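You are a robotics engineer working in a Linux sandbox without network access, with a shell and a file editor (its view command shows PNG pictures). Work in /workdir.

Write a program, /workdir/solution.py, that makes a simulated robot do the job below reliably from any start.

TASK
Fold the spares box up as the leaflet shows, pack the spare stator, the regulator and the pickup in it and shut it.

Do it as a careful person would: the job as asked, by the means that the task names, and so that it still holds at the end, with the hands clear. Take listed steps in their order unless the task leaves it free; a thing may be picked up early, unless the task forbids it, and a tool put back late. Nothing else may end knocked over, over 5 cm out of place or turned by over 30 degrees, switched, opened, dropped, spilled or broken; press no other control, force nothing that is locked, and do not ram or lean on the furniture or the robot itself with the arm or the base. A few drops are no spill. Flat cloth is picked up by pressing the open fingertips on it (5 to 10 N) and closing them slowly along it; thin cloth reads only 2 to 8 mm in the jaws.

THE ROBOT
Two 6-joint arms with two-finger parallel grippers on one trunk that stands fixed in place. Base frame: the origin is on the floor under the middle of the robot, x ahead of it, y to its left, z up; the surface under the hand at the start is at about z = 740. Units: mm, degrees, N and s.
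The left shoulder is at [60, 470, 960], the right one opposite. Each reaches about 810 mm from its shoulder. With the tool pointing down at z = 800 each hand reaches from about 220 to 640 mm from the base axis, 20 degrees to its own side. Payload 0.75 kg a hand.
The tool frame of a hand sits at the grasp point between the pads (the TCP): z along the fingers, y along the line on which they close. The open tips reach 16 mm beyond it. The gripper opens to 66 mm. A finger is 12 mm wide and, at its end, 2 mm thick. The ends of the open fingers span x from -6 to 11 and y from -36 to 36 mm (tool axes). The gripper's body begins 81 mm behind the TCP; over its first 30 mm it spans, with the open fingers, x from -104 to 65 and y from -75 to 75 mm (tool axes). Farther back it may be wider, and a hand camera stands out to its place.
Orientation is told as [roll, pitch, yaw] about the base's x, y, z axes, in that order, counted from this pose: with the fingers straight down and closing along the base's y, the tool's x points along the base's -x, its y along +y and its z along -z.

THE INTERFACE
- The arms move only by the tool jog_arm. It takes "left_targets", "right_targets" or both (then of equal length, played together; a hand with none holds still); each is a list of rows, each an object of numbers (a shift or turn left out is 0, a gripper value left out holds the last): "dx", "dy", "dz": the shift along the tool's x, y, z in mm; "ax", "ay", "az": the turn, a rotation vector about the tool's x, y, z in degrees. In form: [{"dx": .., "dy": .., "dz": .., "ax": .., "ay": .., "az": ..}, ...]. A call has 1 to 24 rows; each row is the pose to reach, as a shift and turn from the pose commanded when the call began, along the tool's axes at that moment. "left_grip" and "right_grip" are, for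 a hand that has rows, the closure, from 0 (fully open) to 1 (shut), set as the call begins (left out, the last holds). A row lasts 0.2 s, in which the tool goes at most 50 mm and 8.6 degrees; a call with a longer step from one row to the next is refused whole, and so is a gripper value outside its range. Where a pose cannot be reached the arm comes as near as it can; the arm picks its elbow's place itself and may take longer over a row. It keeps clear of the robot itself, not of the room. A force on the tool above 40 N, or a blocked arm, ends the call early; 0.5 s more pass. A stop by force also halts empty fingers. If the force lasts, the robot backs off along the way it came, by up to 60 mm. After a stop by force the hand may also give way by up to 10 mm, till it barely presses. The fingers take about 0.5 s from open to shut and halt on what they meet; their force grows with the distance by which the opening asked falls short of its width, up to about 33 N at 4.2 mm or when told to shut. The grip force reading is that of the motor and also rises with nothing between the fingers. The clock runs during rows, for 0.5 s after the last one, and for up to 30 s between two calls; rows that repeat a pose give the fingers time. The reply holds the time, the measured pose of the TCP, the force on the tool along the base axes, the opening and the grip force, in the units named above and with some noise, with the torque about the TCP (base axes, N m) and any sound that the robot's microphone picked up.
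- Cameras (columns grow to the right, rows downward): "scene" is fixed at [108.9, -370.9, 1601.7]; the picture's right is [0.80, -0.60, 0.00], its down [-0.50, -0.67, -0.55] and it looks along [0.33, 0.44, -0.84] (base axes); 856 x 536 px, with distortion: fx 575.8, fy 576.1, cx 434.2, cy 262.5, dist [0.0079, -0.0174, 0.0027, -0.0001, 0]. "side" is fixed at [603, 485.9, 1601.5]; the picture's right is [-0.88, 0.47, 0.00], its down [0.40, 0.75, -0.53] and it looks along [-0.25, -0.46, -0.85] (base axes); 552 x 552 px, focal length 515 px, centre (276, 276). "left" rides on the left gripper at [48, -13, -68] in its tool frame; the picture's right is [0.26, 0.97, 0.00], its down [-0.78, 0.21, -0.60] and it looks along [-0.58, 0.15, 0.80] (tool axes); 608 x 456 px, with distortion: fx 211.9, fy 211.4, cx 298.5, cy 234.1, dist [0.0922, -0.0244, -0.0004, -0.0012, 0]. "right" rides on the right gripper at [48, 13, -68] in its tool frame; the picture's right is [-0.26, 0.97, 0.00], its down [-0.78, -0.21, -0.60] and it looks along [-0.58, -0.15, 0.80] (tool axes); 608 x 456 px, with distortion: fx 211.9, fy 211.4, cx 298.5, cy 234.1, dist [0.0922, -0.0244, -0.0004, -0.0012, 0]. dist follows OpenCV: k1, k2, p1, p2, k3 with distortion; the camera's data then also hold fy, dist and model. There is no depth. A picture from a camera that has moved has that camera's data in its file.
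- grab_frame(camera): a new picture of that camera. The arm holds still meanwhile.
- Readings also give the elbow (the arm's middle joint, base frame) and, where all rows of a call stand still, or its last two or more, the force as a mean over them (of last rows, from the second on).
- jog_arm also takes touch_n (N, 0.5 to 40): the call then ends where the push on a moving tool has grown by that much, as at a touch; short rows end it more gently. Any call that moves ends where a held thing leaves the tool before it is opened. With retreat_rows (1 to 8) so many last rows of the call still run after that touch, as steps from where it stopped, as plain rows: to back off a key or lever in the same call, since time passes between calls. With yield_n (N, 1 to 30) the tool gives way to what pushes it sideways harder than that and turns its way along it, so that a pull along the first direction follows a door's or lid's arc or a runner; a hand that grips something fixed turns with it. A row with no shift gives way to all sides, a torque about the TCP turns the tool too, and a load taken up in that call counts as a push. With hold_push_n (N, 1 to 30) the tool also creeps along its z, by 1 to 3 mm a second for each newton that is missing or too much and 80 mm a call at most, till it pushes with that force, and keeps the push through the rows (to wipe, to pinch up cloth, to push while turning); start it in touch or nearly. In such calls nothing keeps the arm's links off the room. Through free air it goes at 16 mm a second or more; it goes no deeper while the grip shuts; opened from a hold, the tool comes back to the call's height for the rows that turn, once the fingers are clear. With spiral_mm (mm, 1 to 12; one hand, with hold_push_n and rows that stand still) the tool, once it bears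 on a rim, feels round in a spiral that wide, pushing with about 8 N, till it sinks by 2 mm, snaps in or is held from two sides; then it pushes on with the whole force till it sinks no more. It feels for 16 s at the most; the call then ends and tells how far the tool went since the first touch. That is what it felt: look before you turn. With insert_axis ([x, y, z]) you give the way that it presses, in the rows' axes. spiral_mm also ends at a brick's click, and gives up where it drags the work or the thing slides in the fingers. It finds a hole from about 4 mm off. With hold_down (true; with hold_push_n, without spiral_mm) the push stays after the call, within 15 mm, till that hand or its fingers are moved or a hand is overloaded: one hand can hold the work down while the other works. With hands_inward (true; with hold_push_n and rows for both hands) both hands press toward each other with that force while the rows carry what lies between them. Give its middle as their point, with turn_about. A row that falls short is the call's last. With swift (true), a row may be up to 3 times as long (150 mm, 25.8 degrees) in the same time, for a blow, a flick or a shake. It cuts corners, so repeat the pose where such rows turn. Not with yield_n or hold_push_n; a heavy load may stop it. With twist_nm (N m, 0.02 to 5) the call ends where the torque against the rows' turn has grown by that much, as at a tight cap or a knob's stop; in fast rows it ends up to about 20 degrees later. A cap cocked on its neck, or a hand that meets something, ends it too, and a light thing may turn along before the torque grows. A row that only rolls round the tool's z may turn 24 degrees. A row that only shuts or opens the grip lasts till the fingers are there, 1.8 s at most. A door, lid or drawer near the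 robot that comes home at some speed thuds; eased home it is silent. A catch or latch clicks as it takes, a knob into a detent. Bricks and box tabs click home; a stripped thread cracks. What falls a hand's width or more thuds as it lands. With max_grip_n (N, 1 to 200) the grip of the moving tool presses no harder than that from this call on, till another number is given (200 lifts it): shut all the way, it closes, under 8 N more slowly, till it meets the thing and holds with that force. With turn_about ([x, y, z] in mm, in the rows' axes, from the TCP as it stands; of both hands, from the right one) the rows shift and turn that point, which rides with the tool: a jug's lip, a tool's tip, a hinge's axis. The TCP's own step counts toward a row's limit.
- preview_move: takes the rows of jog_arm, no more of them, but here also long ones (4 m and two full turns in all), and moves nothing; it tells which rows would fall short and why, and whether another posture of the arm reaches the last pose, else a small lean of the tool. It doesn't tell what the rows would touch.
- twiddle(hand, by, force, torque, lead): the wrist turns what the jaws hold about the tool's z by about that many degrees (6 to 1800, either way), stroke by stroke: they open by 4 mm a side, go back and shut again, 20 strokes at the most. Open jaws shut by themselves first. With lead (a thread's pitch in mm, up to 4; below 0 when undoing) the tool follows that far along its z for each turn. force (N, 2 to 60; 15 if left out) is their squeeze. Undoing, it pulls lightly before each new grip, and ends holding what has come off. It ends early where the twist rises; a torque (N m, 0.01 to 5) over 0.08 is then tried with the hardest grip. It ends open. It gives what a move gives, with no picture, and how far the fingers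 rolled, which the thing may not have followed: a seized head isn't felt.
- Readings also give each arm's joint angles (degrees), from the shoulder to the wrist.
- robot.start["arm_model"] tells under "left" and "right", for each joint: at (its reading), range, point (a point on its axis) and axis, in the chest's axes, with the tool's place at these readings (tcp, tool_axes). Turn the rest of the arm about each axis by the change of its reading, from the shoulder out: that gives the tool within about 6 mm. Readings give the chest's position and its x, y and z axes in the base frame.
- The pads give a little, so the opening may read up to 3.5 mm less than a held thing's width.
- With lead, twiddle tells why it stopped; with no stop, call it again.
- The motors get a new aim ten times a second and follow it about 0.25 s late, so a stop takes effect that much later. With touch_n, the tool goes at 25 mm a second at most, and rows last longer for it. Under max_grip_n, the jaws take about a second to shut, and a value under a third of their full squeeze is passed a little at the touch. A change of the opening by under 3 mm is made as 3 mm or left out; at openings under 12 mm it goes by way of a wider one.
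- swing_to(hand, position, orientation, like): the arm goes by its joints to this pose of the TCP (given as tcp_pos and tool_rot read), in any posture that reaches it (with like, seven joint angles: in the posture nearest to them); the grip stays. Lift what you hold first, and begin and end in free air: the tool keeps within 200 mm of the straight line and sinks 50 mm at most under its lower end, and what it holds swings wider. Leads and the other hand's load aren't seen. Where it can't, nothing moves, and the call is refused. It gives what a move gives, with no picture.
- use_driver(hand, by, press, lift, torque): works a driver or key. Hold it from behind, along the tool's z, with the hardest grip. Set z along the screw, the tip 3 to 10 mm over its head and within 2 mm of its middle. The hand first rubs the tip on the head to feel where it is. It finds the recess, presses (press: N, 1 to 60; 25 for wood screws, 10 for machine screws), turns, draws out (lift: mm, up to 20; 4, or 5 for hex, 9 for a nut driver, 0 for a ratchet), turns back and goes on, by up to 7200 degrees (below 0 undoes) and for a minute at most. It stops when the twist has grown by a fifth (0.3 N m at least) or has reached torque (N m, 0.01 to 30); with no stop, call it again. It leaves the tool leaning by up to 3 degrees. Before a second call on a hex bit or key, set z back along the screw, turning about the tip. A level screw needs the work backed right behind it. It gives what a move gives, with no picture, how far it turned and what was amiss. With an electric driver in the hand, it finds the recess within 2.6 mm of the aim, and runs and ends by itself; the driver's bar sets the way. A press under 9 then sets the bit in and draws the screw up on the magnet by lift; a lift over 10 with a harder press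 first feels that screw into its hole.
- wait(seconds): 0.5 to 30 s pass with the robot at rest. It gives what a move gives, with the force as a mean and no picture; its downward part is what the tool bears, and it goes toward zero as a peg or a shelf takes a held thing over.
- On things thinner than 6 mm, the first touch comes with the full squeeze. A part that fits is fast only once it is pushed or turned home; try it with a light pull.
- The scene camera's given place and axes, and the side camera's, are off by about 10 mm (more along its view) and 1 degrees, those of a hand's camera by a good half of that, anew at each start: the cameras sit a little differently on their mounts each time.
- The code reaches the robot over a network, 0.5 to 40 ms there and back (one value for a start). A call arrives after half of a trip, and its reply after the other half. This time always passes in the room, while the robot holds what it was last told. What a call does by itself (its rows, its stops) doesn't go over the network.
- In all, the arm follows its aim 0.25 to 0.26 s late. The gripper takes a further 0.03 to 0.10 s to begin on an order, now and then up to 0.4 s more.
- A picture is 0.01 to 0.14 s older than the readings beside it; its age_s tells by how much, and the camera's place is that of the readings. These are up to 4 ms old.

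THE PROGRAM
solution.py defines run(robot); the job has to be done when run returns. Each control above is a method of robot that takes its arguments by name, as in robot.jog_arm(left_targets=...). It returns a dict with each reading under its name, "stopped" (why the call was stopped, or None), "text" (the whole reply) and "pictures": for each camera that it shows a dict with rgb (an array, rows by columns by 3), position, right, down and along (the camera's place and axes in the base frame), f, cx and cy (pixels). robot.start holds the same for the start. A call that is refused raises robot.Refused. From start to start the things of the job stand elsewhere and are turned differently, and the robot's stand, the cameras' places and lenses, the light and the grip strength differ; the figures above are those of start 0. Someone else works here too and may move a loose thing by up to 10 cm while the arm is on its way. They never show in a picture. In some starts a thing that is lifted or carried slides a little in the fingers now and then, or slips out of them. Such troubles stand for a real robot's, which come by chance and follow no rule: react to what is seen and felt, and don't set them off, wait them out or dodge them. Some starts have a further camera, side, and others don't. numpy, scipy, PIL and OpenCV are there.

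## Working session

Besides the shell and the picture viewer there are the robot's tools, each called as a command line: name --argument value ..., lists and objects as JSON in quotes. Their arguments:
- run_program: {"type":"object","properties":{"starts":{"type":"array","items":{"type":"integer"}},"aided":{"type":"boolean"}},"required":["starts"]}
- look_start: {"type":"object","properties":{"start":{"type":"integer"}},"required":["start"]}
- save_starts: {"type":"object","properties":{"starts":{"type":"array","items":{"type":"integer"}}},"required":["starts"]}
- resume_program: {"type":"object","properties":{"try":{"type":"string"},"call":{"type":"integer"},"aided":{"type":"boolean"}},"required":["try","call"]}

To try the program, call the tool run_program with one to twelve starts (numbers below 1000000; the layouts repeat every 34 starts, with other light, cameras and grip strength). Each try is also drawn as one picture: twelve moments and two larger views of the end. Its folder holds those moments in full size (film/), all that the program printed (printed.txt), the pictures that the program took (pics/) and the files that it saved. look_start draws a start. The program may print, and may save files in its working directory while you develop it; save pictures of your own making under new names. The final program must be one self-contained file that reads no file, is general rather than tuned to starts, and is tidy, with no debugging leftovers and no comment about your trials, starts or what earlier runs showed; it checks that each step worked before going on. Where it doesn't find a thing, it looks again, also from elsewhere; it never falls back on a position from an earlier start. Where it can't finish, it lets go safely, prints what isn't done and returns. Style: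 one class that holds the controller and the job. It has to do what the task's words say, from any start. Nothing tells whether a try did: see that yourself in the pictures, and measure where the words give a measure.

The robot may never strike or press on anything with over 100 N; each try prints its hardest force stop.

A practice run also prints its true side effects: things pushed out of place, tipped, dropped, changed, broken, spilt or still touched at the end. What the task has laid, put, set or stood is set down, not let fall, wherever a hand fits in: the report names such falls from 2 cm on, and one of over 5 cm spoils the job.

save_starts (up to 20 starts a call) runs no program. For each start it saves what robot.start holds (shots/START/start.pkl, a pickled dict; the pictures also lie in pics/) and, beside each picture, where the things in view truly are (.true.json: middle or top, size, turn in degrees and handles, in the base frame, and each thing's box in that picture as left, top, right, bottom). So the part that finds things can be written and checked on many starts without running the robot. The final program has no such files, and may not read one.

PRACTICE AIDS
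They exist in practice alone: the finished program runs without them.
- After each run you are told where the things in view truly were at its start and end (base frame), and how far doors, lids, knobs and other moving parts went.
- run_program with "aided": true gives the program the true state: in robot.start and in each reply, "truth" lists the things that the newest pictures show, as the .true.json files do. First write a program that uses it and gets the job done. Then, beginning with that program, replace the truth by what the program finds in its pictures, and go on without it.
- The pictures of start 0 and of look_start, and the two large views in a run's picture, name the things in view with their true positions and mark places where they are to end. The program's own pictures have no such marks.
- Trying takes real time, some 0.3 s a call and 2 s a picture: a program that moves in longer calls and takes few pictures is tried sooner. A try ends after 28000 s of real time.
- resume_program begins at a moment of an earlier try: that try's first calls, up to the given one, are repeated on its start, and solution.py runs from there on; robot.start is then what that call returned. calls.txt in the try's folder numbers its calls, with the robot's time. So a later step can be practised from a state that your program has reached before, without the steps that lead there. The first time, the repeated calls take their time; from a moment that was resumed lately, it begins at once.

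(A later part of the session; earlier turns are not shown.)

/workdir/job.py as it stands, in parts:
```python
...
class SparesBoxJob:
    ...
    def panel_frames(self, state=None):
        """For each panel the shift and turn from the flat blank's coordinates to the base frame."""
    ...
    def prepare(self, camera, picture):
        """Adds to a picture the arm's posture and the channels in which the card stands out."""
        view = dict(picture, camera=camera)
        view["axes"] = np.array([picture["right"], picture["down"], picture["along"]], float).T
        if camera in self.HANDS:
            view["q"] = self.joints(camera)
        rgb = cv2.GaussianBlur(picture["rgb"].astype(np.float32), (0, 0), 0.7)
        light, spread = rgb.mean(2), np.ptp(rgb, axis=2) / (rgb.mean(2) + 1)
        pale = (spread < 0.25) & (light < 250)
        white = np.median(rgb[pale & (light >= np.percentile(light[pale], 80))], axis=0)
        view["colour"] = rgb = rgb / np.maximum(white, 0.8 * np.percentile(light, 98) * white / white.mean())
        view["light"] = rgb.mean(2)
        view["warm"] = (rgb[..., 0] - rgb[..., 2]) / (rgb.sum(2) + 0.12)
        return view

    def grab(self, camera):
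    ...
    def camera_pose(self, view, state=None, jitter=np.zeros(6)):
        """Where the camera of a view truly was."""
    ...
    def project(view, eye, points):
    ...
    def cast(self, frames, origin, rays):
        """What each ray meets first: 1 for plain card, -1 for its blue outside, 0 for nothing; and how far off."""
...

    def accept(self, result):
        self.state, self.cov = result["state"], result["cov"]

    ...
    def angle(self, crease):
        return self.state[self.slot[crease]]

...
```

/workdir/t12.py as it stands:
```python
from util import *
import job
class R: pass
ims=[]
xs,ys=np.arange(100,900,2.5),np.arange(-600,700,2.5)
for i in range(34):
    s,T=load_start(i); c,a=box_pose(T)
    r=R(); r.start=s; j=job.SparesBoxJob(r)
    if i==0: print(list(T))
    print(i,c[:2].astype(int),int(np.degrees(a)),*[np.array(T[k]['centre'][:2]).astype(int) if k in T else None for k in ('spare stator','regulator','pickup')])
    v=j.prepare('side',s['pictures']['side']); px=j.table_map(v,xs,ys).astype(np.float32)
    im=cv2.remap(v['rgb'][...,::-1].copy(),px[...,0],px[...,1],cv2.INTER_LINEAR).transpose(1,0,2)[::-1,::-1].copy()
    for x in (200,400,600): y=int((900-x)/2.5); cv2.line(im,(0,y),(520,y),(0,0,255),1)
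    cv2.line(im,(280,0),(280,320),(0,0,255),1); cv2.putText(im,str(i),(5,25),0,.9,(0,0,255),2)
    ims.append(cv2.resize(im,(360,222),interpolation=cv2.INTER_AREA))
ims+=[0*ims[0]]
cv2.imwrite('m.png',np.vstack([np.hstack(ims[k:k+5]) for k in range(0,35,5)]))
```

```bash
cd /workdir && cat dev/d_fold.py dev/x_dev.py dev/e5.py build.py
```

```text
    # ------------------------------------------------------------------ folding

    def angle(self, crease):
        return self.state[self.slot[crease]]

    def look(self, creases=None, cameras=None, shifted=(4, 4, 2)):
        """Measures the box's place and the given creases, each with its expected angle and spread."""
        views = [self.grab(camera) for camera in cameras or (*self.HANDS, *self.fixed_cameras)]
        self.loosen(self.slot["box"][[0, 1, 5]], shifted)
        for crease, (expected, spread) in (creases or {}).items():
            self.state[self.slot[crease]] = expected
            self.loosen(self.slot[crease], spread)
        result = self.fit(views, (20, 12, 8, 5, 3, 2, 1.5))
        self.accept(result)
        return result

    def touch_down(self, hand, point, R, side=0.0, force=3.0):
        """Sets a fingertip down on a point of the box frame. Returns the height at which it reads there."""
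        point = np.array(point, float)
        self.move({hand: [self.at(point + (0, 0, 12), R, side)]}, free=True)
        self.settle(hand, within=1.5)
        for depth in (0, 4, 8):
            self.move({hand: [self.at(point - (0, 0, depth), R, side)]}, step=4, push={hand: (0, 0, -force)})
            if self.effort(hand)[2] < -0.6 * force:
                return self.tip(hand, side)[2]
        return None

    def bear(self, hand, force):
        """Changes the force with which a hand presses down where it stands."""
        self.drive({hand: [self.aim[hand]] * 2}, push={hand: (0, 0, -force)})

    def hold(self, hand, u, v, tilt=30.0, force=12.0):
        """Presses the card onto the table with both fingertips."""
        way = 1 if hand == "right" else -1
        R = self.tool(90 * way, tilt, 90 * way)
        self.travel({hand: self.at((u, v, 70), R)})
        height = self.touch_down(hand, (u, v, self.CARD + 2), R)
        self.move({hand: [self.at((u, v, height), R)]}, push={hand: (0, 0, -force)})

    def drag(self, hand, x, y, yaw):
        """Slides the box under the hand that holds it down, to a place on the table."""
        box = self.slot["box"][[0, 1, 5]]
        self.bear(hand, 7)
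        (p, R), start = self.pose(hand), self.state[box].copy()
        arm, aim = np.r_[p[:2] - start[:2], 0], np.array([x, y, yaw], float)
        for _ in range(4):
            miss = (x, y, yaw) - self.state[box]
            if np.linalg.norm(miss[:2]) < 4 and abs(miss[2]) < 1.5:
                break
            path, count = [], int(abs(miss[2]) / 10) + 1
            for share in np.arange(1, count + 1) / count:
                place = aim - (1 - share) * miss
                turn = self.turn([0, 0, place[2] - start[2]])
                path.append((np.r_[place[:2], p[2]] + turn @ arm, turn @ R))
            self.move({hand: path}, push={hand: (0, 0, -7)})
            now = self.pose(hand)
            turned = self.turn_of(now[1] @ path[-1][1].T)[2] + aim[2] - start[2]
            self.state[box] = (*(now[0] - self.turn([0, 0, turned]) @ arm)[:2], start[2] + turned)
            aim += np.clip((x, y, yaw) - self.state[box], (-20, -20, -6), (20, 20, 6))
        self.move({hand: [(np.r_[self.pose(hand)[0][:2], p[2]], self.pose(hand)[1])]}, push={hand: (0, 0, -12)})

    def flap_frame(self, hinge, outward, yaw, tilt):
        """For a flap: a function from (distance, lift, angle) to the box frame, the tool's axes, its outer finger."""
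        out = self.turn([0, 0, outward])[:, 0]
        R = self.tool(yaw, tilt, outward + 180)

        def point(distance, lift, angle):
            c, s = np.cos(np.radians(angle)), np.sin(np.radians(angle))
            return np.r_[hinge, 1.5] + (distance * c - lift * s) * out + (0, 0, distance * s + lift * c)

        return point, out, R, 33.0 * np.sign(R[:, 1] @ out)

    def start_flap(self, hand, hinge, outward, length, yaw, force=9.0, top=40.0):
        """Presses a fingertip against the edge of a flat flap and lifts it, so that it stays ajar."""
        point, out, R, side = self.flap_frame(hinge, outward, yaw, 7)
        landing = point(length + 7, -1.5, 0)
        self.travel({hand: self.at(landing + (0, 0, 60), R, side)})
        table = self.touch_down(hand, landing, R, side)
        bias = np.array([0, 0, table])
        edge = self.at(point(length, -1.5, 0) + bias, R, side)
        self.move({hand: [edge]}, step=2, push={hand: self.force(-5 * out + (0, 0, -5))})
        self.move({hand: [edge] * 2}, push={hand: self.force(-force * out + (0, 0, -4))})
        self.H(hand, 'edge', side)
        angles = np.arange(0, top + 1, 2.5)
        pushes = [self.force(force * (point(0, 0, a) - point(1, 0, a))) for a in angles]
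        self.move({hand: [self.at(point(length, -1.5, a) + bias, R, side) for a in angles]}, step=50,
                  push={hand: np.array(pushes)})
        self.H(hand, 'top', side); self.T(hand)
        self.move({hand: [self.at(point(length + 8, 0, top) + (0, 0, 15), R, side),
                          self.at(landing + (0, 0, 50), R, side)]})
        return table

    def raise_flap(self, hand, hinge, outward, length, yaw, ajar, table, over):
        """Gets a fingertip under a flap that stands ajar and folds it over to the given angle."""
        point, out, R, side = self.flap_frame(hinge, outward, yaw, 7)
        bias = np.array([0, 0, table])
        under = min(14.0, point(length, -1.5, ajar)[2] - 1)

        def pose(a):
            if a > 90:
                return self.at(point(length - 18, -2, a) + bias, R, side)
            depth = np.interp(a, (30, 75), (under, 18))
            return self.at(point(length, -1.5, a) + depth * R[:, 2] + bias, R, side)

        start = pose(ajar)
        self.move({hand: [(start[0] + self.force(10 * out), start[1])]}, free=True)
        self.settle(hand)
        self.move({hand: [start] * 2}, step=3, push={hand: self.force(-4 * out)})
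        self.H(hand, 'under', side)
        angles = np.linspace(ajar, 70, 12)
        self.move({hand: [pose(a) for a in angles]}, step=50,
                  push={hand: np.array([self.force(-np.interp(a, (25, 60), (4, 2)) * out) for a in angles])})
        self.H(hand, '70', side); self.T(hand)
        reached = 70
        for a in np.r_[np.arange(95, over - 5, 22), over]:
            normal = self.force(point(0, 1, a) - point(0, 0, a))
            self.move({hand: [pose(b) for b in np.linspace(reached, a, 5)[1:]]}, push={hand: 3 * normal})
            reached = a
            self.H(hand, f'{a} {self.effort(hand)}', side); self.T(hand)
        self.move({hand: [pose(b) for b in np.linspace(over, over - 95, 8)[1:]]
                   + [self.at(point(length + 25, -12, over - 95) + bias, R, side)]})

    def panel_point(self, panel, point, **angles):
        """Where a point of the flat blank is in the box frame, with some creases at other angles."""
        state = self.state.copy()
        for crease, angle in angles.items():
            state[self.slot[crease]] = angle
        (p, R), (origin, axes) = self.panel_frames(state)[panel], self.level_frame()
        return axes.T @ (p + R @ np.r_[point, self.CARD / 2] - origin)

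    def let_go(self, hand):
        """Lifts a hand straight off the card."""
        p, R = self.pose(hand)
        self.move({hand: [(p + (0, 0, 5), R)]})
        self.move({hand: [(p + (0, 0, 70), R)]}, step=25)

    def fold_ear(self, hand, ear, over):
        """Takes an ear by its upper edge and swings it in."""
        s, end = 1 if ear[-1] == "+" else -1, 1 if ear.startswith("back") else -1
        side, spot = "side" + ear[-1], (134 * s, 115 * end)

        def pose(angle, lean, above=0.0):
            point = self.panel_point(ear, spot, **{ear: angle, side: lean})
            return self.at(point + (0, 0, above), self.tool(s * end * (angle - 90)))

        start, lean = self.angle(ear), self.angle(side)
        self.grip(hand, 36)
        self.travel({hand: pose(start, lean, 50)})
        self.move({hand: [pose(start, lean)]}, free=True)
        self.settle(hand)
        self.grip(hand, 0)
        self.H(hand, 'gripped')
        for a, b in ((start, 90), (90, 135), (135, over)):
            self.move({hand: [pose(a, 84) for a in np.linspace(a, b, 12)]}, step=20)
            self.H(hand, f'{b} {self.turn_of(self.aimed(hand)[1] @ self.pose(hand)[1].T)}'); self.T(hand)
        self.move({hand: [pose(a, 80) for a in np.linspace(over, 95, 8)]}, step=20)
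        self.grip(hand, 36)
        self.move({hand: [pose(95, 80, 50)]}, step=20)

import pickle, os, time
np.set_printoptions(precision=1,suppress=True,linewidth=220)
class Spy:
    def __init__(s,robot): s.r=robot; s.start=robot.start; s.Refused=robot.Refused; s.n=0; s.log=[]; s.truth={}; s.job=None
    def __getattr__(s,name):
        f=getattr(s.r,name)
        def g(**kw):
            r=f(**kw); s.n+=1
            for t in r.get('truth') or []: s.truth[t['name'].replace('spares box ','')]=dict(t,call=s.n)
            s.log.append((s.n,name,kw,{k:v for k,v in r.items() if k not in('pictures','truth','text')},dict(s.job.command) if s.job else None))
            if r.get('stopped') or 'short' in r['text'] or 'sound' in r['text'] or 'heard' in r['text']:
                print('   #',s.n,[l[:170] for l in r['text'].split('\n') if not l.startswith(('left_','right_','time','left joints','right joints','chest'))])
            return r
        return g
TN={'side-':'left side','side+':'right side','front ear-':'left front ear','front ear+':'right front ear','back ear-':'left back ear','back ear+':'right back ear','front':'front wall','top':'wall top','inner':'inner wall','back':'back wall','lid':'lid','wing-':'left lid wing','wing+':'right lid wing','flap':'lid flap'}
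class Dev(SparesBoxJob):
    def __init__(s,robot,ck=None):
        spy=Spy(robot)
        if ck:
            d=pickle.load(open(ck,'rb'))
            if isinstance(d,tuple): d={'job':d[2],'n':d[0][-1][0],'truth':d[1][-1][4]}
            s.__dict__.update(d['job']); s.robot=spy; spy.n=d['n']; spy.truth=d['truth']; s.note({k:v for k,v in robot.start.items() if k!='pictures'})
        else: super().__init__(spy)
        spy.job=s; s.views=[]
    def ck(s,name):
        pickle.dump({'job':{k:v for k,v in s.__dict__.items() if k not in('robot','views')},'n':s.robot.n,'truth':s.robot.truth},open(f'ck_{name}.pkl','wb')); print('CK',name,s.robot.n,s.reading['time_s'])
    def grab(s,cam):
        v=super().grab(cam)
        s.views.append((s.robot.n,{k:x for k,x in v.items() if k not in('colour','light','warm')},s.state.copy(),s.cov.copy(),{k:dict(x) for k,x in s.robot.truth.items()},{h:s.reading[h+'_width'] for h in s.HANDS}))
        return v
    def dump(s): pickle.dump((s.robot.log,s.views,{k:v for k,v in s.__dict__.items() if k not in('robot','views')}),open('log.pkl','wb'))
    def T(s,*cams,tag=''):
        for c in cams or ('scene',): s.grab(c)
        t=s.robot.truth; b=t.get('spares box',{})
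        print('T',s.robot.n,tag,'box',b.get('centre'),b.get('yaw'),b.get('tilt'),' '.join(f"{k}={t[v]['now']:.0f}{'' if t[v]['call']>s.robot.n-len(cams or [1]) else '?'}" for k,v in TN.items() if v in t and abs(t[v]['now'])>.5))
    def H(s,h,tag='',side=0):
        print('H',s.robot.n,tag,h,'tip',s.tip(h,side),'miss',s.level_frame()[1].T@s.miss(h),'F',s.level_frame()[1].T@s.reading[h+'_contact_force'],'w',s.reading[h+'_width'])
    def quick_start(s):
        V=[s.prepare(k,p) for k,p in s.robot.start['pictures'].items()]
        for h in s.HANDS: s.synchronise(h)
        s.search_blank(V); r=s.fit(V,(40,30,20,12,8,5,3,2,1.5)); s.state=r['state']
        g=s.state.copy(); c=s.box_frame()[0]
        for h,sg in (('left',1),('right',-1)):
            o='right' if h=='left' else 'left'
            s.travel({o:(np.array([350,-sg*300,950.]),s.tool(0))})
            W=[]
            for (x,y,z,yaw,tilt,az) in ((330,60,900,0,0,0),(330,0,850,-80,30,-90),(380,110,850,70,0,0)):
                s.travel({h:(np.array([x,c[1]*.5+sg*y,z]),s.tool(sg*yaw,tilt,sg*az))}); W.append(s.grab(h))
            V+=W; assert s.calibrate_mount(dict(W[0],light=np.max([w['light'] for w in W],0)))
        s.loosen(s.slot['box'][[0,1,5]],[30,30,8]); 
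        for k in ('left','right'): s.state[s.slot[k][:6]]=0
        for k in s.fixed_cameras: s.state[s.slot[k]]=0
        r=s.fit(V,(30,20,12,8,5,3,2,1.5),guess=g); s.accept(r)
        print('cal',r['count'],r['share'],s.state[:24],s.state[s.slot['box']])
    def L(s,cams,creases={},box=(4,4,2)):
        V=[s.grab(c) for c in cams]
        s.loosen(s.slot['box'][[0,1,5]],box)
        for k,(a,d) in creases.items(): s.state[s.slot[k]]=a; s.loosen(s.slot[k],d)
        r=s.fit(V); s.accept(r); t=s.robot.truth
        print('L',s.robot.n,int(r['count']),round(r['share'],2),s.state[s.slot['box'][[0,1,5]]],t['spares box']['centre'],t['spares box']['yaw'],{k:(round(s.state[s.slot[k]],1),t[TN[k]]['now']) for k in creases})
    def look(s,creases=None,*a,**k):
        r=super().look(creases,*a,**k); t=s.robot.truth; b=t.get('spares box',{})
        print('L',s.robot.n,int(r['count']),round(r['share'],2),s.state[s.slot['box'][[0,1,5]]],b.get('centre',[0,0])[:2],b.get('yaw'),' '.join(f"{k}={s.angle(k):.1f}/{t[TN[k]]['now'] if TN[k] in t else '?'}" for k in creases or ()))
        return r
def run(robot):
    j=Dev(robot,'/workdir/runs/017_start5/ck_side+.pkl')
    for s in (-1,):
        name='side'+'+-'[s<0]
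        if s<0: j.drag('right',400,80,0); j.look(shifted=(10,10,8))
        j.bear('right',25); j.H('right','bear')
        z=j.start_flap('left',(96.5*s,40),90-90*s,51.2,90); print('table',z)
        j.bear('right',20)
        j.look({name:(12,10)})
        j.raise_flap('left',(96.5*s,40),90-90*s,51.2,90,j.angle(name),z,160)
        j.move({'left':[j.at((60*s,40,110),j.tool(90))]})
        j.look({name:(72,10)}); j.ck(name)
    j.drag('right',360,80,0); j.look(shifted=(10,10,8))
    for m,s in (('+',1),('-',-1)):
        j.let_go('right'); j.hold('right',-45*s,-165,35,10); j.look()
        for e in ('front ear'+m,'back ear'+m):
            j.fold_ear('left',e,155 if e[0]=='f' else 170)
            j.look({e:(90,15),'side'+m:(72,8)})
    j.ck('ears')
    j.dump()
import sys,glob
parts=sorted(glob.glob('/workdir/dev/[a-h]_*.py'))
src=''.join(open(p).read() for p in parts)
open('/workdir/job.py','w').write(src)
if len(sys.argv)>1:
    open('/workdir/solution.py','w').write(src+'\n'+open('/workdir/dev/x_dev.py').read()+'\n'+open(sys.argv[1]).read())
```

```bash
cd /workdir && ls . start0/pics runs/018_start5 runs/018_start5/film | head -80; cat util.py mont.py; python3 -c "
import json
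print(json.dumps(json.load(open('shots/5/pics/000_scene.true.json')),indent=0)[:6000].replace('\n',' '))"
```

```text
.:
blank.png
build.py
calfit.pkl
dev
job.py
leaf.png
m.png
m2.png
mont.py
pics
runs
sheet.py
sheet0.png
sheet12.png
sheet24.png
shots
solution.py
start0
t1.py
t10.py
t11.py
t12.py
t2.py
t3.py
t4.py
t5.py
t6.py
t7.py
t8.py
t9.py
util.py

runs/018_start5:
calls.txt
ck_ears.pkl
ck_side-.pkl
film
film.png
log.pkl
pics
printed.txt
solution.py

runs/018_start5/film:
00_0s.png
01_19s.png
02_50s.png
03_69s.png
04_94s.png
05_109s.png
06_138s.png
07_156s.png
08_189s.png
09_210s.png
10_259s.png
11_286s.png

start0/pics:
000_left.json
000_left.png
000_right.json
000_right.png
000_scene.json
000_scene.png
000_side.json
000_side.png
import pickle,json,numpy as np,cv2,glob
from scipy.spatial.transform import Rotation as Rot
np.set_printoptions(precision=2,suppress=True,linewidth=200)
def load_start(i):
    s=pickle.load(open(f'/workdir/shots/{i}/start.pkl','rb'))
    T={}
    for f in glob.glob(f'/workdir/shots/{i}/pics/*.true.json'):
        for t in json.load(open(f))['things']: T[t['name']]=t
    return s,T
def load_pic(f):
    p=json.load(open(f[:-4]+'.json')); p['rgb']=cv2.imread(f)[:,:,::-1].copy()
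    for k in ('position','right','down','along'): p[k]=np.array(p[k])
    return p
def proj(p,X):
    R=np.array([p['right'],p['down'],p['along']]); c=(X-p['position'])@R.T
    x,y=c[...,0]/c[...,2],c[...,1]/c[...,2]
    k1,k2,p1,p2,k3=p.get('dist',np.zeros(5)); r=x*x+y*y; g=1+k1*r+k2*r*r+k3*r**3
    return np.stack([p['f']*(x*g+2*p1*x*y+p2*(r+2*x*x))+p['cx'],p.get('fy',p['f'])*(y*g+p1*(r+2*y*y)+2*p2*x*y)+p['cy']],-1)
def box_pose(T):
    b=T['spares box']; c=np.array(b['centre']); a=np.radians(b['yaw'])
    if 'spares box lid' in T and 'spares box front wall' in T:
        d=np.array(T['spares box lid']['centre'])-T['spares box front wall']['centre']; a=np.arctan2(d[1],d[0])-np.pi/2
    return c,a
import sys,cv2,numpy as np,glob,os
def mont(files,out,cols=3,w=600,crop=None):
    ims=[]
    for f in files:
        im=cv2.imread(f)
        if crop: im=im[crop[1]:crop[3],crop[0]:crop[2]]
        im=cv2.resize(im,(w,int(im.shape[0]*w/im.shape[1])),interpolation=cv2.INTER_CUBIC if w>im.shape[1] else cv2.INTER_AREA)
        cv2.putText(im,os.path.basename(f)[:-4],(5,22),0,.7,(0,0,255),2); ims.append(im)
    rows=[]
    for j in range(0,len(ims),cols):
        r=ims[j:j+cols]; H=max(i.shape[0] for i in r)
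        r=[np.vstack([i,np.zeros((H-i.shape[0],w,3),np.uint8)]) for i in r]
        while len(r)<cols: r.append(np.zeros((H,w,3),np.uint8))
        rows.append(np.hstack(r))
    cv2.imwrite(out,np.vstack(rows))
if __name__=='__main__':
    a=sys.argv[1:]; cols=3;w=600;crop=None
    while a[0].startswith('-'):
        if a[0]=='-c': cols=int(a[1])
        if a[0]=='-w': w=int(a[1])
        if a[0]=='-k': crop=[int(x) for x in a[1].split(',')]
        a=a[2:]
    mont(a,'m.png',cols,w,crop)
{ "time_s": 0.0, "things": [ { "name": "spares box", "centre": [ 319.0, 71.0, 741.0 ], "size": [ 193.0, 153.0, 3.0 ], "yaw": 8.0, "tilt": 0, "foot_top_z": [ 740.0, 743.0 ], "box": [ 317, 238, 444, 342 ] }, { "name": "spare stator", "centre": [ 540.0, -284.0, 753.0 ], "size": [ 80.0, 80.0, 26.0 ], "yaw": 108.0, "tilt": 0, "foot_top_z": [ 740.0, 766.0 ], "box": [ 562, 350, 608, 395 ] }, { "name": "spares box inside", "top": [ 318.0, 73.0, 743.0 ], "size": [ 166.0, 116.0 ], "yaw": 8.0 }, { "name": "regulator", "centre": [ 420.0, -217.0, 751.0 ], "size": [ 56.0, 58.0, 22.0 ], "yaw": -24.0, "tilt": 0, "foot_top_z": [ 740.0, 761.0 ], "box": [ 490, 356, 525, 393 ] }, { "name": "pickup", "centre": [ 379.0, -342.0, 750.0 ], "size": [ 54.0, 22.0, 21.0 ], "yaw": 74.0, "tilt": 0, "foot_top_z": [ 740.0, 761.0 ], "box": [ 520, 430, 539, 461 ] }, { "name": "spares box inner wall", "centre": [ 340.0, -87.0, 741.0 ], "handles": [ [ 342.0, -104.0, 741.0 ] ], "moves": "turns", "axis": [ -0.99, -0.13, 0.0 ], "pivot": [ 336.0, -62.0, 741.0 ], "now": -0.0, "shut_open": [ 90.0, 0.0 ], "box": [ 384, 307, 469, 380 ] }, { "name": "spares box front wall", "centre": [ 332.0, -31.0, 741.0 ], "moves": "turns", "axis": [ -0.99, -0.13, 0.0 ], "pivot": [ 329.0, -5.0, 741.0 ], "now": -0.0, "shut_open": [ 90.0, 0.0 ], "box":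 [ 364, 287, 462, 361 ] }, { "name": "spares box wall top", "centre": [ 336.0, -59.0, 741.0 ], "moves": "turns", "axis": [ -0.99, -0.13, 0.0 ], "pivot": [ 336.0, -56.0, 741.0 ], "now": -0.0, "shut_open": [ 90.0, 0.0 ], "box": [ 381, 305, 462, 362 ] }, { "name": "spares box left front ear", "centre": [ 211.0, -47.0, 741.0 ], "handles": [ [ 224.0, -68.0, 741.0 ] ], "moves": "turns", "axis": [ -0.99, -0.13, 0.0 ], "pivot": [ 207.0, -18.0, 741.0 ], "now": -0.0, "shut_open": [ 90.0, 0.0 ], "box": [ 345, 341, 380, 375 ] }, { "name": "spares box left side", "centre": [ 198.0, 55.0, 741.0 ], "moves": "turns", "axis": [ -0.13, 0.99, 0.0 ], "pivot": [ 223.0, 58.0, 741.0 ], "now": -0.0, "shut_open": [ 90.0, 0.0 ], "box": [ 310, 289, 362, 352 ] }, { "name": "spares box back wall", "centre": [ 305.0, 172.0, 741.0 ], "moves": "turns", "axis": [ 0.99, 0.13, 0.0 ], "pivot": [ 308.0, 147.0, 741.0 ], "now": -0.0, "shut_open": [ 90.0, 0.0 ], "box": [ 304, 227, 397, 287 ] }, { "name": "spares box right front ear", "centre": [ 453.0, -15.0, 741.0 ], "handles": [ [ 452.0, -38.0, 741.0 ] ], "moves": "turns", "axis": [ -0.99, -0.13, 0.0 ], "pivot": [ 450.0, 15.0, 741.0 ], "now": -0.0, "shut_open": [ 90.0, 0.0 ], "box": [ 444, 273, 477, 306 ] }, { "name": "spares box right side", "centre": [ 440.0, 87.0, 741.0 ], "moves": "turns", "axis": [ 0.13, -0.99, 0.0 ], "pivot": [ 414.0, 84.0, 741.0 ], "now": 0.0, "shut_open": [ 90.0, 0.0 ], "box": [ 397, 227, 463, 286 ] }, { "name": "spares box left back ear", "centre": [ 184.0, 156.0, 741.0 ], "handles": [ [ 191.0, 179.0, 741.0 ] ], "moves": "turns", "axis": [ 0.99, 0.13, 0.0 ], "pivot": [ 187.0, 127.0, 741.0 ], "now": 0.0, "shut_open": [ 90.0, 0.0 ], "box": [ 297, 270, 318, 294 ] }, { "name": "spares box right back ear", "centre": [ 426.0, 188.0, 741.0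 ], "handles": [ [ 419.0, 209.0, 741.0 ] ], "moves": "turns", "axis": [ 0.99, 0.13, 0.0 ], "pivot": [ 431.0, 160.0, 741.0 ], "now": 0.0, "shut_open": [ 90.0, 0.0 ], "box": [ 382, 214, 416, 239 ] }, { "name": "spares box lid", "centre": [ 292.0, 268.0, 741.0 ], "moves": "turns", "axis": [ 0.99, 0.13, 0.0 ], "pivot": [ 302.0, 197.0, 741.0 ], "now": 0.0, "shut_open": [ 90.0, 0.0 ], "box": [ 269, 184, 375, 269 ] } ] }
```

View /workdir/start0/pics/000_scene.png

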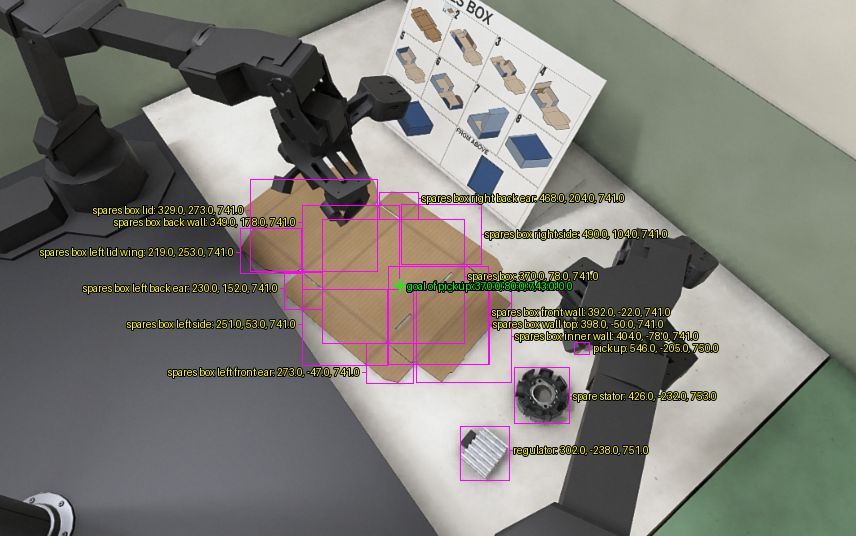

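View /workdir/leaf.png

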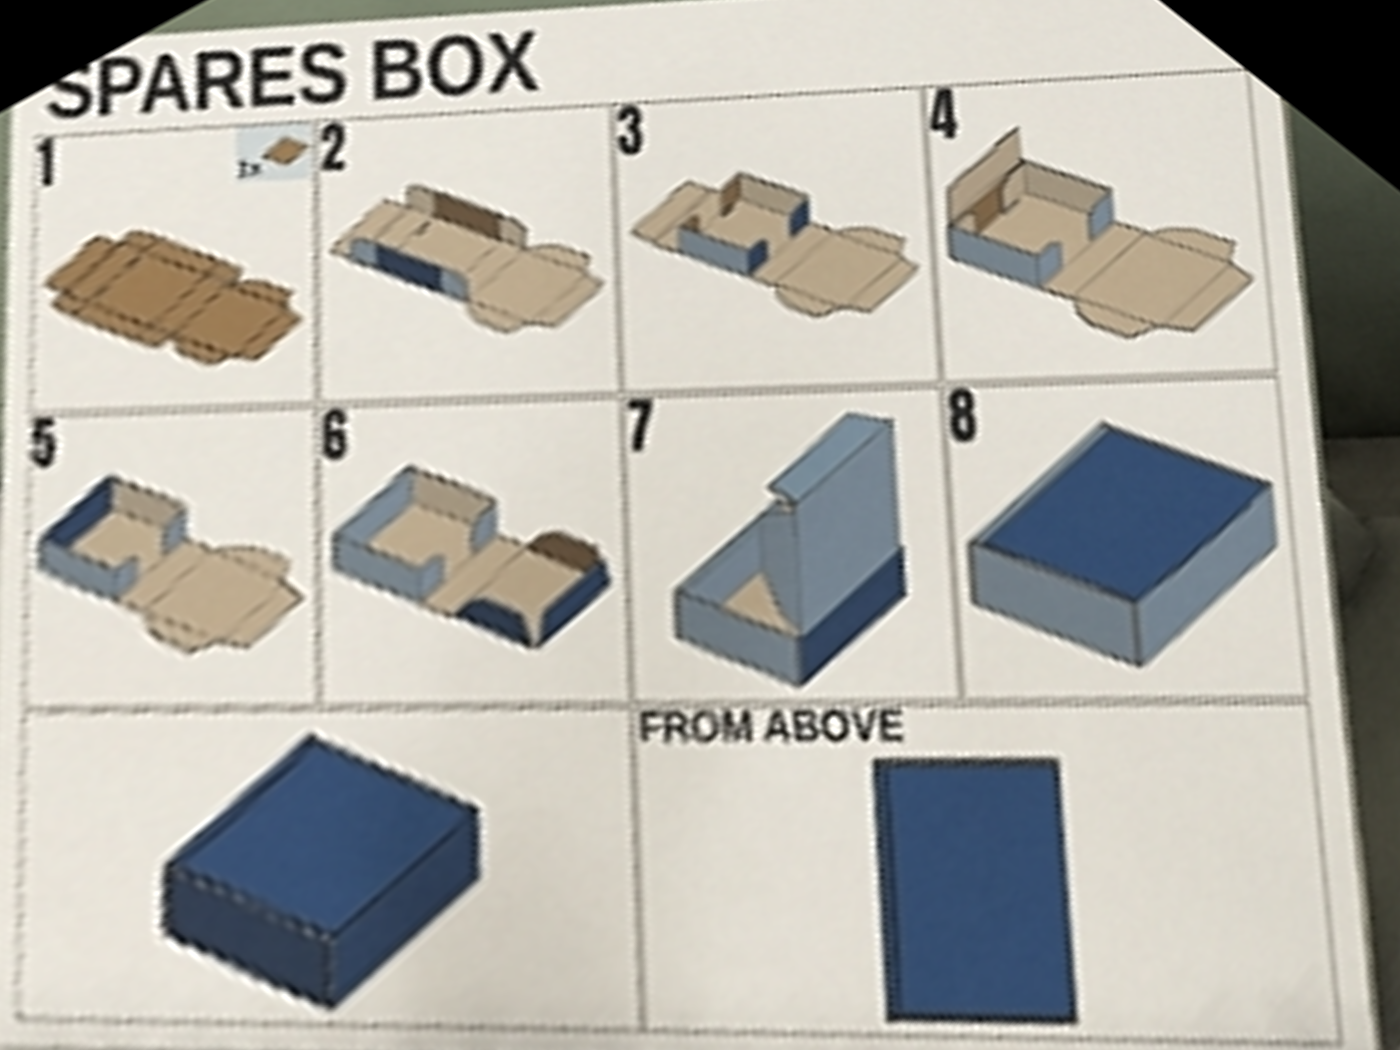

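```bash
cd /workdir && cat runs/017_start5/printed.txt | cut -c1-200 | head -80; python3 t12.py 2>&1 | head -40
```

```text
cal 1384.0 0.7493232268543584 [ 1.3 -0.1  0.3 -1.5 -2.7  1.8 -3.2 -3.4 -0.7  0.  -0.2 -0.5 -1.2  0.2 -0.   0.9  1.3  1.3  0.6 -9.3 -1.8  0.4  0.4  0.3] [321.3  68.9 740.    0.    0.    7.1]
H 25 hold right tip [-11.6 -52.    5.8] miss [1.8 1.8 0.1] F [2.2 3.8 9.2] w 65.8
H 27 drag right tip [ -9.7 -50.4   5.5] miss [3.1 4.  0.3] F [-1.4 -5.8 19. ] w 65.9
L 31 684 0.7 [331.3  78.9   2.3] [328.0, 81.0] 3.0 
CK held 31 54.5
H 32 bear right tip [-11.  -52.6   5.2] miss [3.4 3.7 0.5] F [-1.1 -0.5 31.7] w 65.9
H 40 edge left tip [146.4  39.9   1.4] miss [ 1.2  0.8 -0.5] F [15.6  1.   1.2] w 65.9
H 41 top left tip [136.6  43.3  27. ] miss [-0.1 -2.4  6.9] F [12.3 -0.2 -1. ] w 65.9
T 42  box [325.0, 82.0, 741.0] 4.0 0 side+=30
table 1.3864786405223413
L 48 598 0.67 [329.3  79.9   3.5] [325.0, 82.0] 4.0 side+=8.5/9.0
H 52 under left tip [143.9  34.5   5.1] miss [ 2.4  5.4 -2.8] F [ 9.5 -4.1 -1.2] w 65.9
H 53 70 left tip [119.6  40.3  37.7] miss [-6.4 -0.2 -3.7] F [ 9.2 -3.9  0.6] w 65.9
T 54  box [323.0, 85.0, 741.0] 6.0 0 side+=58
H 55 95 [-3.1  0.4 -3.1] left tip [95.9 39.7 39.1] miss [-0.5  0.4 -3.1] F [ 7.1 -2.3 -0.4] w 65.9
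T 56  box [323.0, 85.0, 741.0] 6.0 0 side+=87
H 57 115 [-2.6 -0.1 -5.4] left tip [85.9 39.4 38.2] miss [-1.8  0.6 -4.4] F [ 7.  -2.1  1.8] w 65.9
T 58  box [323.0, 85.0, 741.0] 6.0 0 side+=102
H 59 140 [-2.7  0.4 -4.7] left tip [74.  39.2 30.1] miss [-1.8  0.5 -4.1] F [ 5.3 -2.8  2.7] w 65.9
T 60  box [323.0, 85.0, 741.0] 6.0 0 side+=126
H 61 140 [-2.7  0.4 -4.7] left tip [74.  39.2 30.1] miss [-1.8  0.6 -4.1] F [ 4.7 -1.1  2. ] w 65.9
T 62  box [323.0, 85.0, 741.0] 6.0 0 side+=126
L 68 562 0.66 [326.8  83.1   5.2] [323.0, 85.0] 6.0 side+=67.4/67.0
CK side+ 68 96.0
L 74 750 0.85 [382.1  88.4   3.5] [378.0, 91.0] 4.0 
H 75 bear right tip [ -6.  -59.8   4.3] miss [10.2 -2.4  1.3] F [-2.4  0.  36.8] w 65.9
   # 79 ["left hand out of reach, approached as far as the arm can: row 1 (row 1: the arm would meet the robot's body; short by 4.0 mm and 0.0 degrees)"]
   # 80 ["left hand out of reach, approached as far as the arm can: row 1 (row 1: the arm would meet the robot's body; short by 4.0 mm and 0.0 degrees)"]
   # 81 ["left hand out of reach, approached as far as the arm can: row 1 (row 1: the arm would meet the robot's body; short by 4.0 mm and 0.0 degrees)"]
Traceback (most recent call last):
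  File "solution.py", line 781, in run
    z=j.start_flap('left',(96.5*s,40),90-90*s,51.2,90); print('table',z)
  File "solution.py", line 663, in start_flap
    edge = self.at(point(length, -1.5, 0) + bias, R, side)
                   ~~~~~~~~~~~~~~~~~~~~~~~^~~~~~
TypeError: unsupported operand type(s) for +: 'float' and 'NoneType'
['spares box', 'spare stator', 'spares box inside', 'regulator', 'pickup', 'spares box left side', 'spares box left back ear', 'spares box inner wall', 'spares box left front ear', 'spares box back wall', 'spares box front wall', 'spares box wall top', 'spares box left lid wing', 'spares box right side', 'spares box lid', 'spares box right back ear']
0 [370  78] 12 [ 426 -232] [ 302 -238] [ 546 -205]
1 [404  87] 31 [ 602 -245] [ 363 -229] [ 431 -190]
2 [358  72] -13 [ 469 -204] [ 348 -162] [ 269 -272]
3 [406 130] 34 [ 509 -146] [ 347 -235] [ 326 -104]
4 [413  64] 14 [ 529 -360] [ 338 -348] [ 296 -166]
5 [319  71] 7 [ 540 -284] [ 420 -217] [ 379 -342]
6 [326 153] -12 [ 498 -229] [ 518 -107] [288 -97]
7 [334 145] -14 [537 -98] [ 285 -112] [ 372 -123]
8 [368 165] 14 [ 314 -234] [ 380 -119] [293 -90]
9 [437  87] -5 [ 597 -215] [ 446 -191] [ 283 -268]
10 [402 144] -1 [ 562 -126] [425 -99] [ 337 -192]
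11 [296 103] 24 [ 420 -254] [ 300 -158] [ 383 -144]
12 [379  93] -178 [ 504 -405] [ 308 -410] [ 532 -262]
13 [401 110] 34 [ 472 -313] [ 333 -311] [ 303 -138]
14 [341  89] -21 [ 427 -413] [ 297 -277] [ 496 -215]
15 [323 100] 10 [551 -97] [ 356 -341] [ 475 -257]
16 [467 244] 33 [ 524 -177] [514 -57] [ 307 -129]
17 [483 232] 6 [539 -62] [ 327 -107] [362 -26]
18 [335 206] 9 [503 -90] [ 291 -180] [439   3]
19 [354  87] 4 [ 615 -140] [ 344 -241] [ 382 -140]
20 [498 253] 22 [ 562 -245] [ 419 -214] [443 -17]
21 [342 137] 7 [ 545 -172] [ 364 -158] [ 423 -305]
22 [389 154] -4 [ 407 -248] [ 317 -140] [ 508 -217]
23 [430 122] 2 [ 599 -248] [ 348 -217] [ 399 -141]
24 [405 136] 26 [536 -95] [315 -99] [ 334 -261]
25 [373 216] 12 [432 -44] [ 432 -171] [310 -70]
26 [379 133] -2 [ 486 -184] [ 386 -225] [ 379 -114]
27 [385  11] 20 [ 524 -324] [ 374 -292] [ 486 -209]
28 [417  54] 37 [ 587 -237] [ 433 -309] [ 294 -228]
29 [328 116] 19 [ 325 -299] [ 359 -182] [ 484 -172]
30 [381 -17] 35 [ 502 -373] [ 294 -235] [ 337 -368]
31 [402   1] -8 [ 501 -254] [ 375 -245] [ 308 -364]
32 [305  21] 2 [ 473 -271] [ 317 -230] [ 316 -378]
33 [462 182] -10 [ 611 -157] [451 -85] [326 -34]
```

```bash
cd /workdir && python3 - <<'E'
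import re
s=open('dev/c_vision.py').read()
s=s.replace('''        view["warm"] = (rgb[..., 0] - rgb[..., 2]) / (rgb.sum(2) + 0.12)
        return view
''','''        view["warm"] = warm = (rgb[..., 0] - rgb[..., 2]) / (rgb.sum(2) + 0.12)
        view["kind"] = np.select([(warm > 0.08) & (view["light"] > 0.1), warm < -0.1,
                                  (np.abs(warm) < 0.06) & (view["light"] > 0.42)], [1, -1, 0], 2).astype(np.int8)
        return view
''')
s=s.replace('''    def accept(self, result):
''','''    def scan(self, views, states):
        """For each of some states, the area in square centimetres over which the views show its colours."""
        poses = [self.panel_frames(state) for state in states]
        moving = [n for n in self.PANELS if any(not np.allclose(f[n][1], poses[0][n][1])
                                                or not np.allclose(f[n][0], poses[0][n][0]) for f in poses)]
        corners = np.array([f[n][0] + f[n][1] @ (*c, 1.5) for f in poses for n in moving for c in self.PANELS[n][3]])
        scores = np.zeros(len(states))
        for view in views:
            eye = self.camera_pose(view)
            ahead = corners[(corners - eye[0]) @ eye[1][:, 2] > 20]
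            if len(ahead) < 3:
                continue
            pixels, size = self.project(view, eye, ahead), np.array(view["kind"].shape[::-1]) - 1
            low, high = np.clip(pixels.min(0), 0, size).astype(int), np.clip(pixels.max(0), 0, size).astype(int)
            step = int(np.sqrt(np.prod(high - low) / 2500)) + 1
            grid = np.mgrid[low[0]:high[0]:step, low[1]:high[1]:step].reshape(2, -1).T
            kind = view["kind"][grid[:, 1], grid[:, 0]]
            grid, kind = grid[kind != 2], kind[kind != 2]
            if len(grid) < 20:
                continue
            rays = self.rays(view, eye, grid)
            behind, limit = self.cast({n: f for n, f in poses[0].items() if n not in moving}, eye[0], rays)
            area = (step * np.median((ahead - eye[0]) @ eye[1][:, 2]) / view["f"] / 10) ** 2
            for k, frames in enumerate(poses):
                label, far = self.cast({n: frames[n] for n in moving}, eye[0], rays)
                scores[k] += area * np.sum(np.where(far < limit, label, behind) == kind)
        return scores

    def varied(self, slots, values):
        """Copies of the state with other values in some slots."""
        states = np.tile(self.state, (len(values), 1))
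        states[:, np.atleast_1d(slots)] = np.reshape(values, (len(values), -1))
        return states

    def accept(self, result):
''')
open('dev/c_vision.py','w').write(s)
s=open('dev/x_dev.py').read()
s=s.replace("('colour','light','warm')","('colour','light','warm','kind')")
open('dev/x_dev.py','w').write(s)
E
python3 build.py
cat > t13.py <<'E'
import pickle,sys,time,numpy as np
from job import SparesBoxJob as J
np.set_printoptions(precision=1,suppress=True,linewidth=220)
TN={'side-':'left side','side+':'right side','front ear-':'left front ear','front ear+':'right front ear','back ear-':'left back ear','back ear+':'right back ear','front':'front wall','top':'wall top','inner':'inner wall','back':'back wall','lid':'lid','wing-':'left lid wing','wing+':'right lid wing','flap':'lid flap'}
def load(run):
    log,views,d=pickle.load(open(f'/workdir/runs/{run}/log.pkl','rb'))
    j=J.__new__(J); j.__dict__.update(d)
    groups=[]
    for v in views:
        if groups and v[0]==groups[-1][-1][0]+1: groups[-1].append(v)
        else: groups.append([v])
    return j,log,groups
def prep(j,g):
    V=[]
    for v in g:
        w=j.prepare(v[1]['camera'],v[1])
        if 'q' in v[1]: w['q']=v[1]['q']
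        V.append(w)
    return V
if __name__=='__main__':
    j,log,groups=load(sys.argv[1])
    for g in groups:
        if len(g)<3: continue
        V=[v for v in prep(j,g) if v['camera']!='side']; t=g[-1][4]
        j.state=g[0][2].copy()
        for c in j.CREASES:
            if TN[c] in t: j.state[j.slot[c]]=t[TN[c]]['now']
        b=t['spares box']; j.state[j.slot['box'][[0,1,5]]]=(b['centre'][0]+3.5,b['centre'][1]-2,b['yaw']-.6)
        t0=time.time(); out=[]
        for c in ('side-','side+','front ear+','back ear+','front ear-','back ear-'):
            A=np.arange(0,121,4.); s=j.scan(V,j.varied(j.slot[c],A)); a=A[s.argmax()]
            out.append(f"{c} {a:.0f}/{j.angle(c) if 0 else j.state[j.slot[c]]:.0f} m{s.max()-s[np.abs(A-a)>14].max():.1f}")
        print(g[0][0],' | '.join(out),round(time.time()-t0,1))
E
python3 t13.py 018_start5
```

```text
74 side- 0/0 m25.3 | side+ 68/66 m21.2 | front ear+ 0/0 m5.1 | back ear+ 0/0 m4.9 | front ear- 4/0 m0.8 | back ear- 0/0 m4.9 0.4
90 side- 0/0 m8.5 | side+ 64/66 m20.2 | front ear+ 0/0 m5.3 | back ear+ 0/0 m5.4 | front ear- 4/0 m2.0 | back ear- 0/0 m4.4 0.3
109 side- 0/0 m17.4 | side+ 64/66 m21.0 | front ear+ 0/0 m5.5 | back ear+ 4/0 m6.9 | front ear- 4/0 m1.8 | back ear- 0/0 m8.2 0.4
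118 side- 0/0 m21.5 | side+ 68/66 m22.0 | front ear+ 0/0 m5.3 | back ear+ 0/0 m4.3 | front ear- 0/0 m3.0 | back ear- 0/0 m12.8 0.4
130 side- 0/0 m27.7 | side+ 68/66 m24.5 | front ear+ 0/0 m8.0 | back ear+ 4/0 m7.7 | front ear- 0/0 m4.0 | back ear- 0/0 m12.9 0.4
149 side- 0/0 m14.9 | side+ 64/66 m18.3 | front ear+ 0/0 m7.9 | back ear+ 4/0 m5.9 | front ear- 0/0 m4.0 | back ear- 0/0 m8.8 0.3
171 side- 0/0 m14.5 | side+ 68/67 m32.3 | front ear+ 0/0 m7.5 | back ear+ 88/88 m4.1 | front ear- 0/0 m3.9 | back ear- 0/0 m8.5 0.4
182 side- 0/0 m8.8 | side+ 68/67 m30.4 | front ear+ 0/0 m9.0 | back ear+ 88/88 m4.7 | front ear- 0/0 m2.9 | back ear- 0/0 m3.3 0.4
201 side- 4/0 m14.8 | side+ 68/67 m23.6 | front ear+ 0/0 m7.4 | back ear+ 80/88 m0.2 | front ear- 0/0 m2.8 | back ear- 0/0 m9.4 0.4
218 side- 0/0 m9.2 | side+ 68/67 m24.0 | front ear+ 0/0 m9.0 | back ear+ 88/88 m9.8 | front ear- 4/0 m3.9 | back ear- 0/0 m5.8 0.4
```

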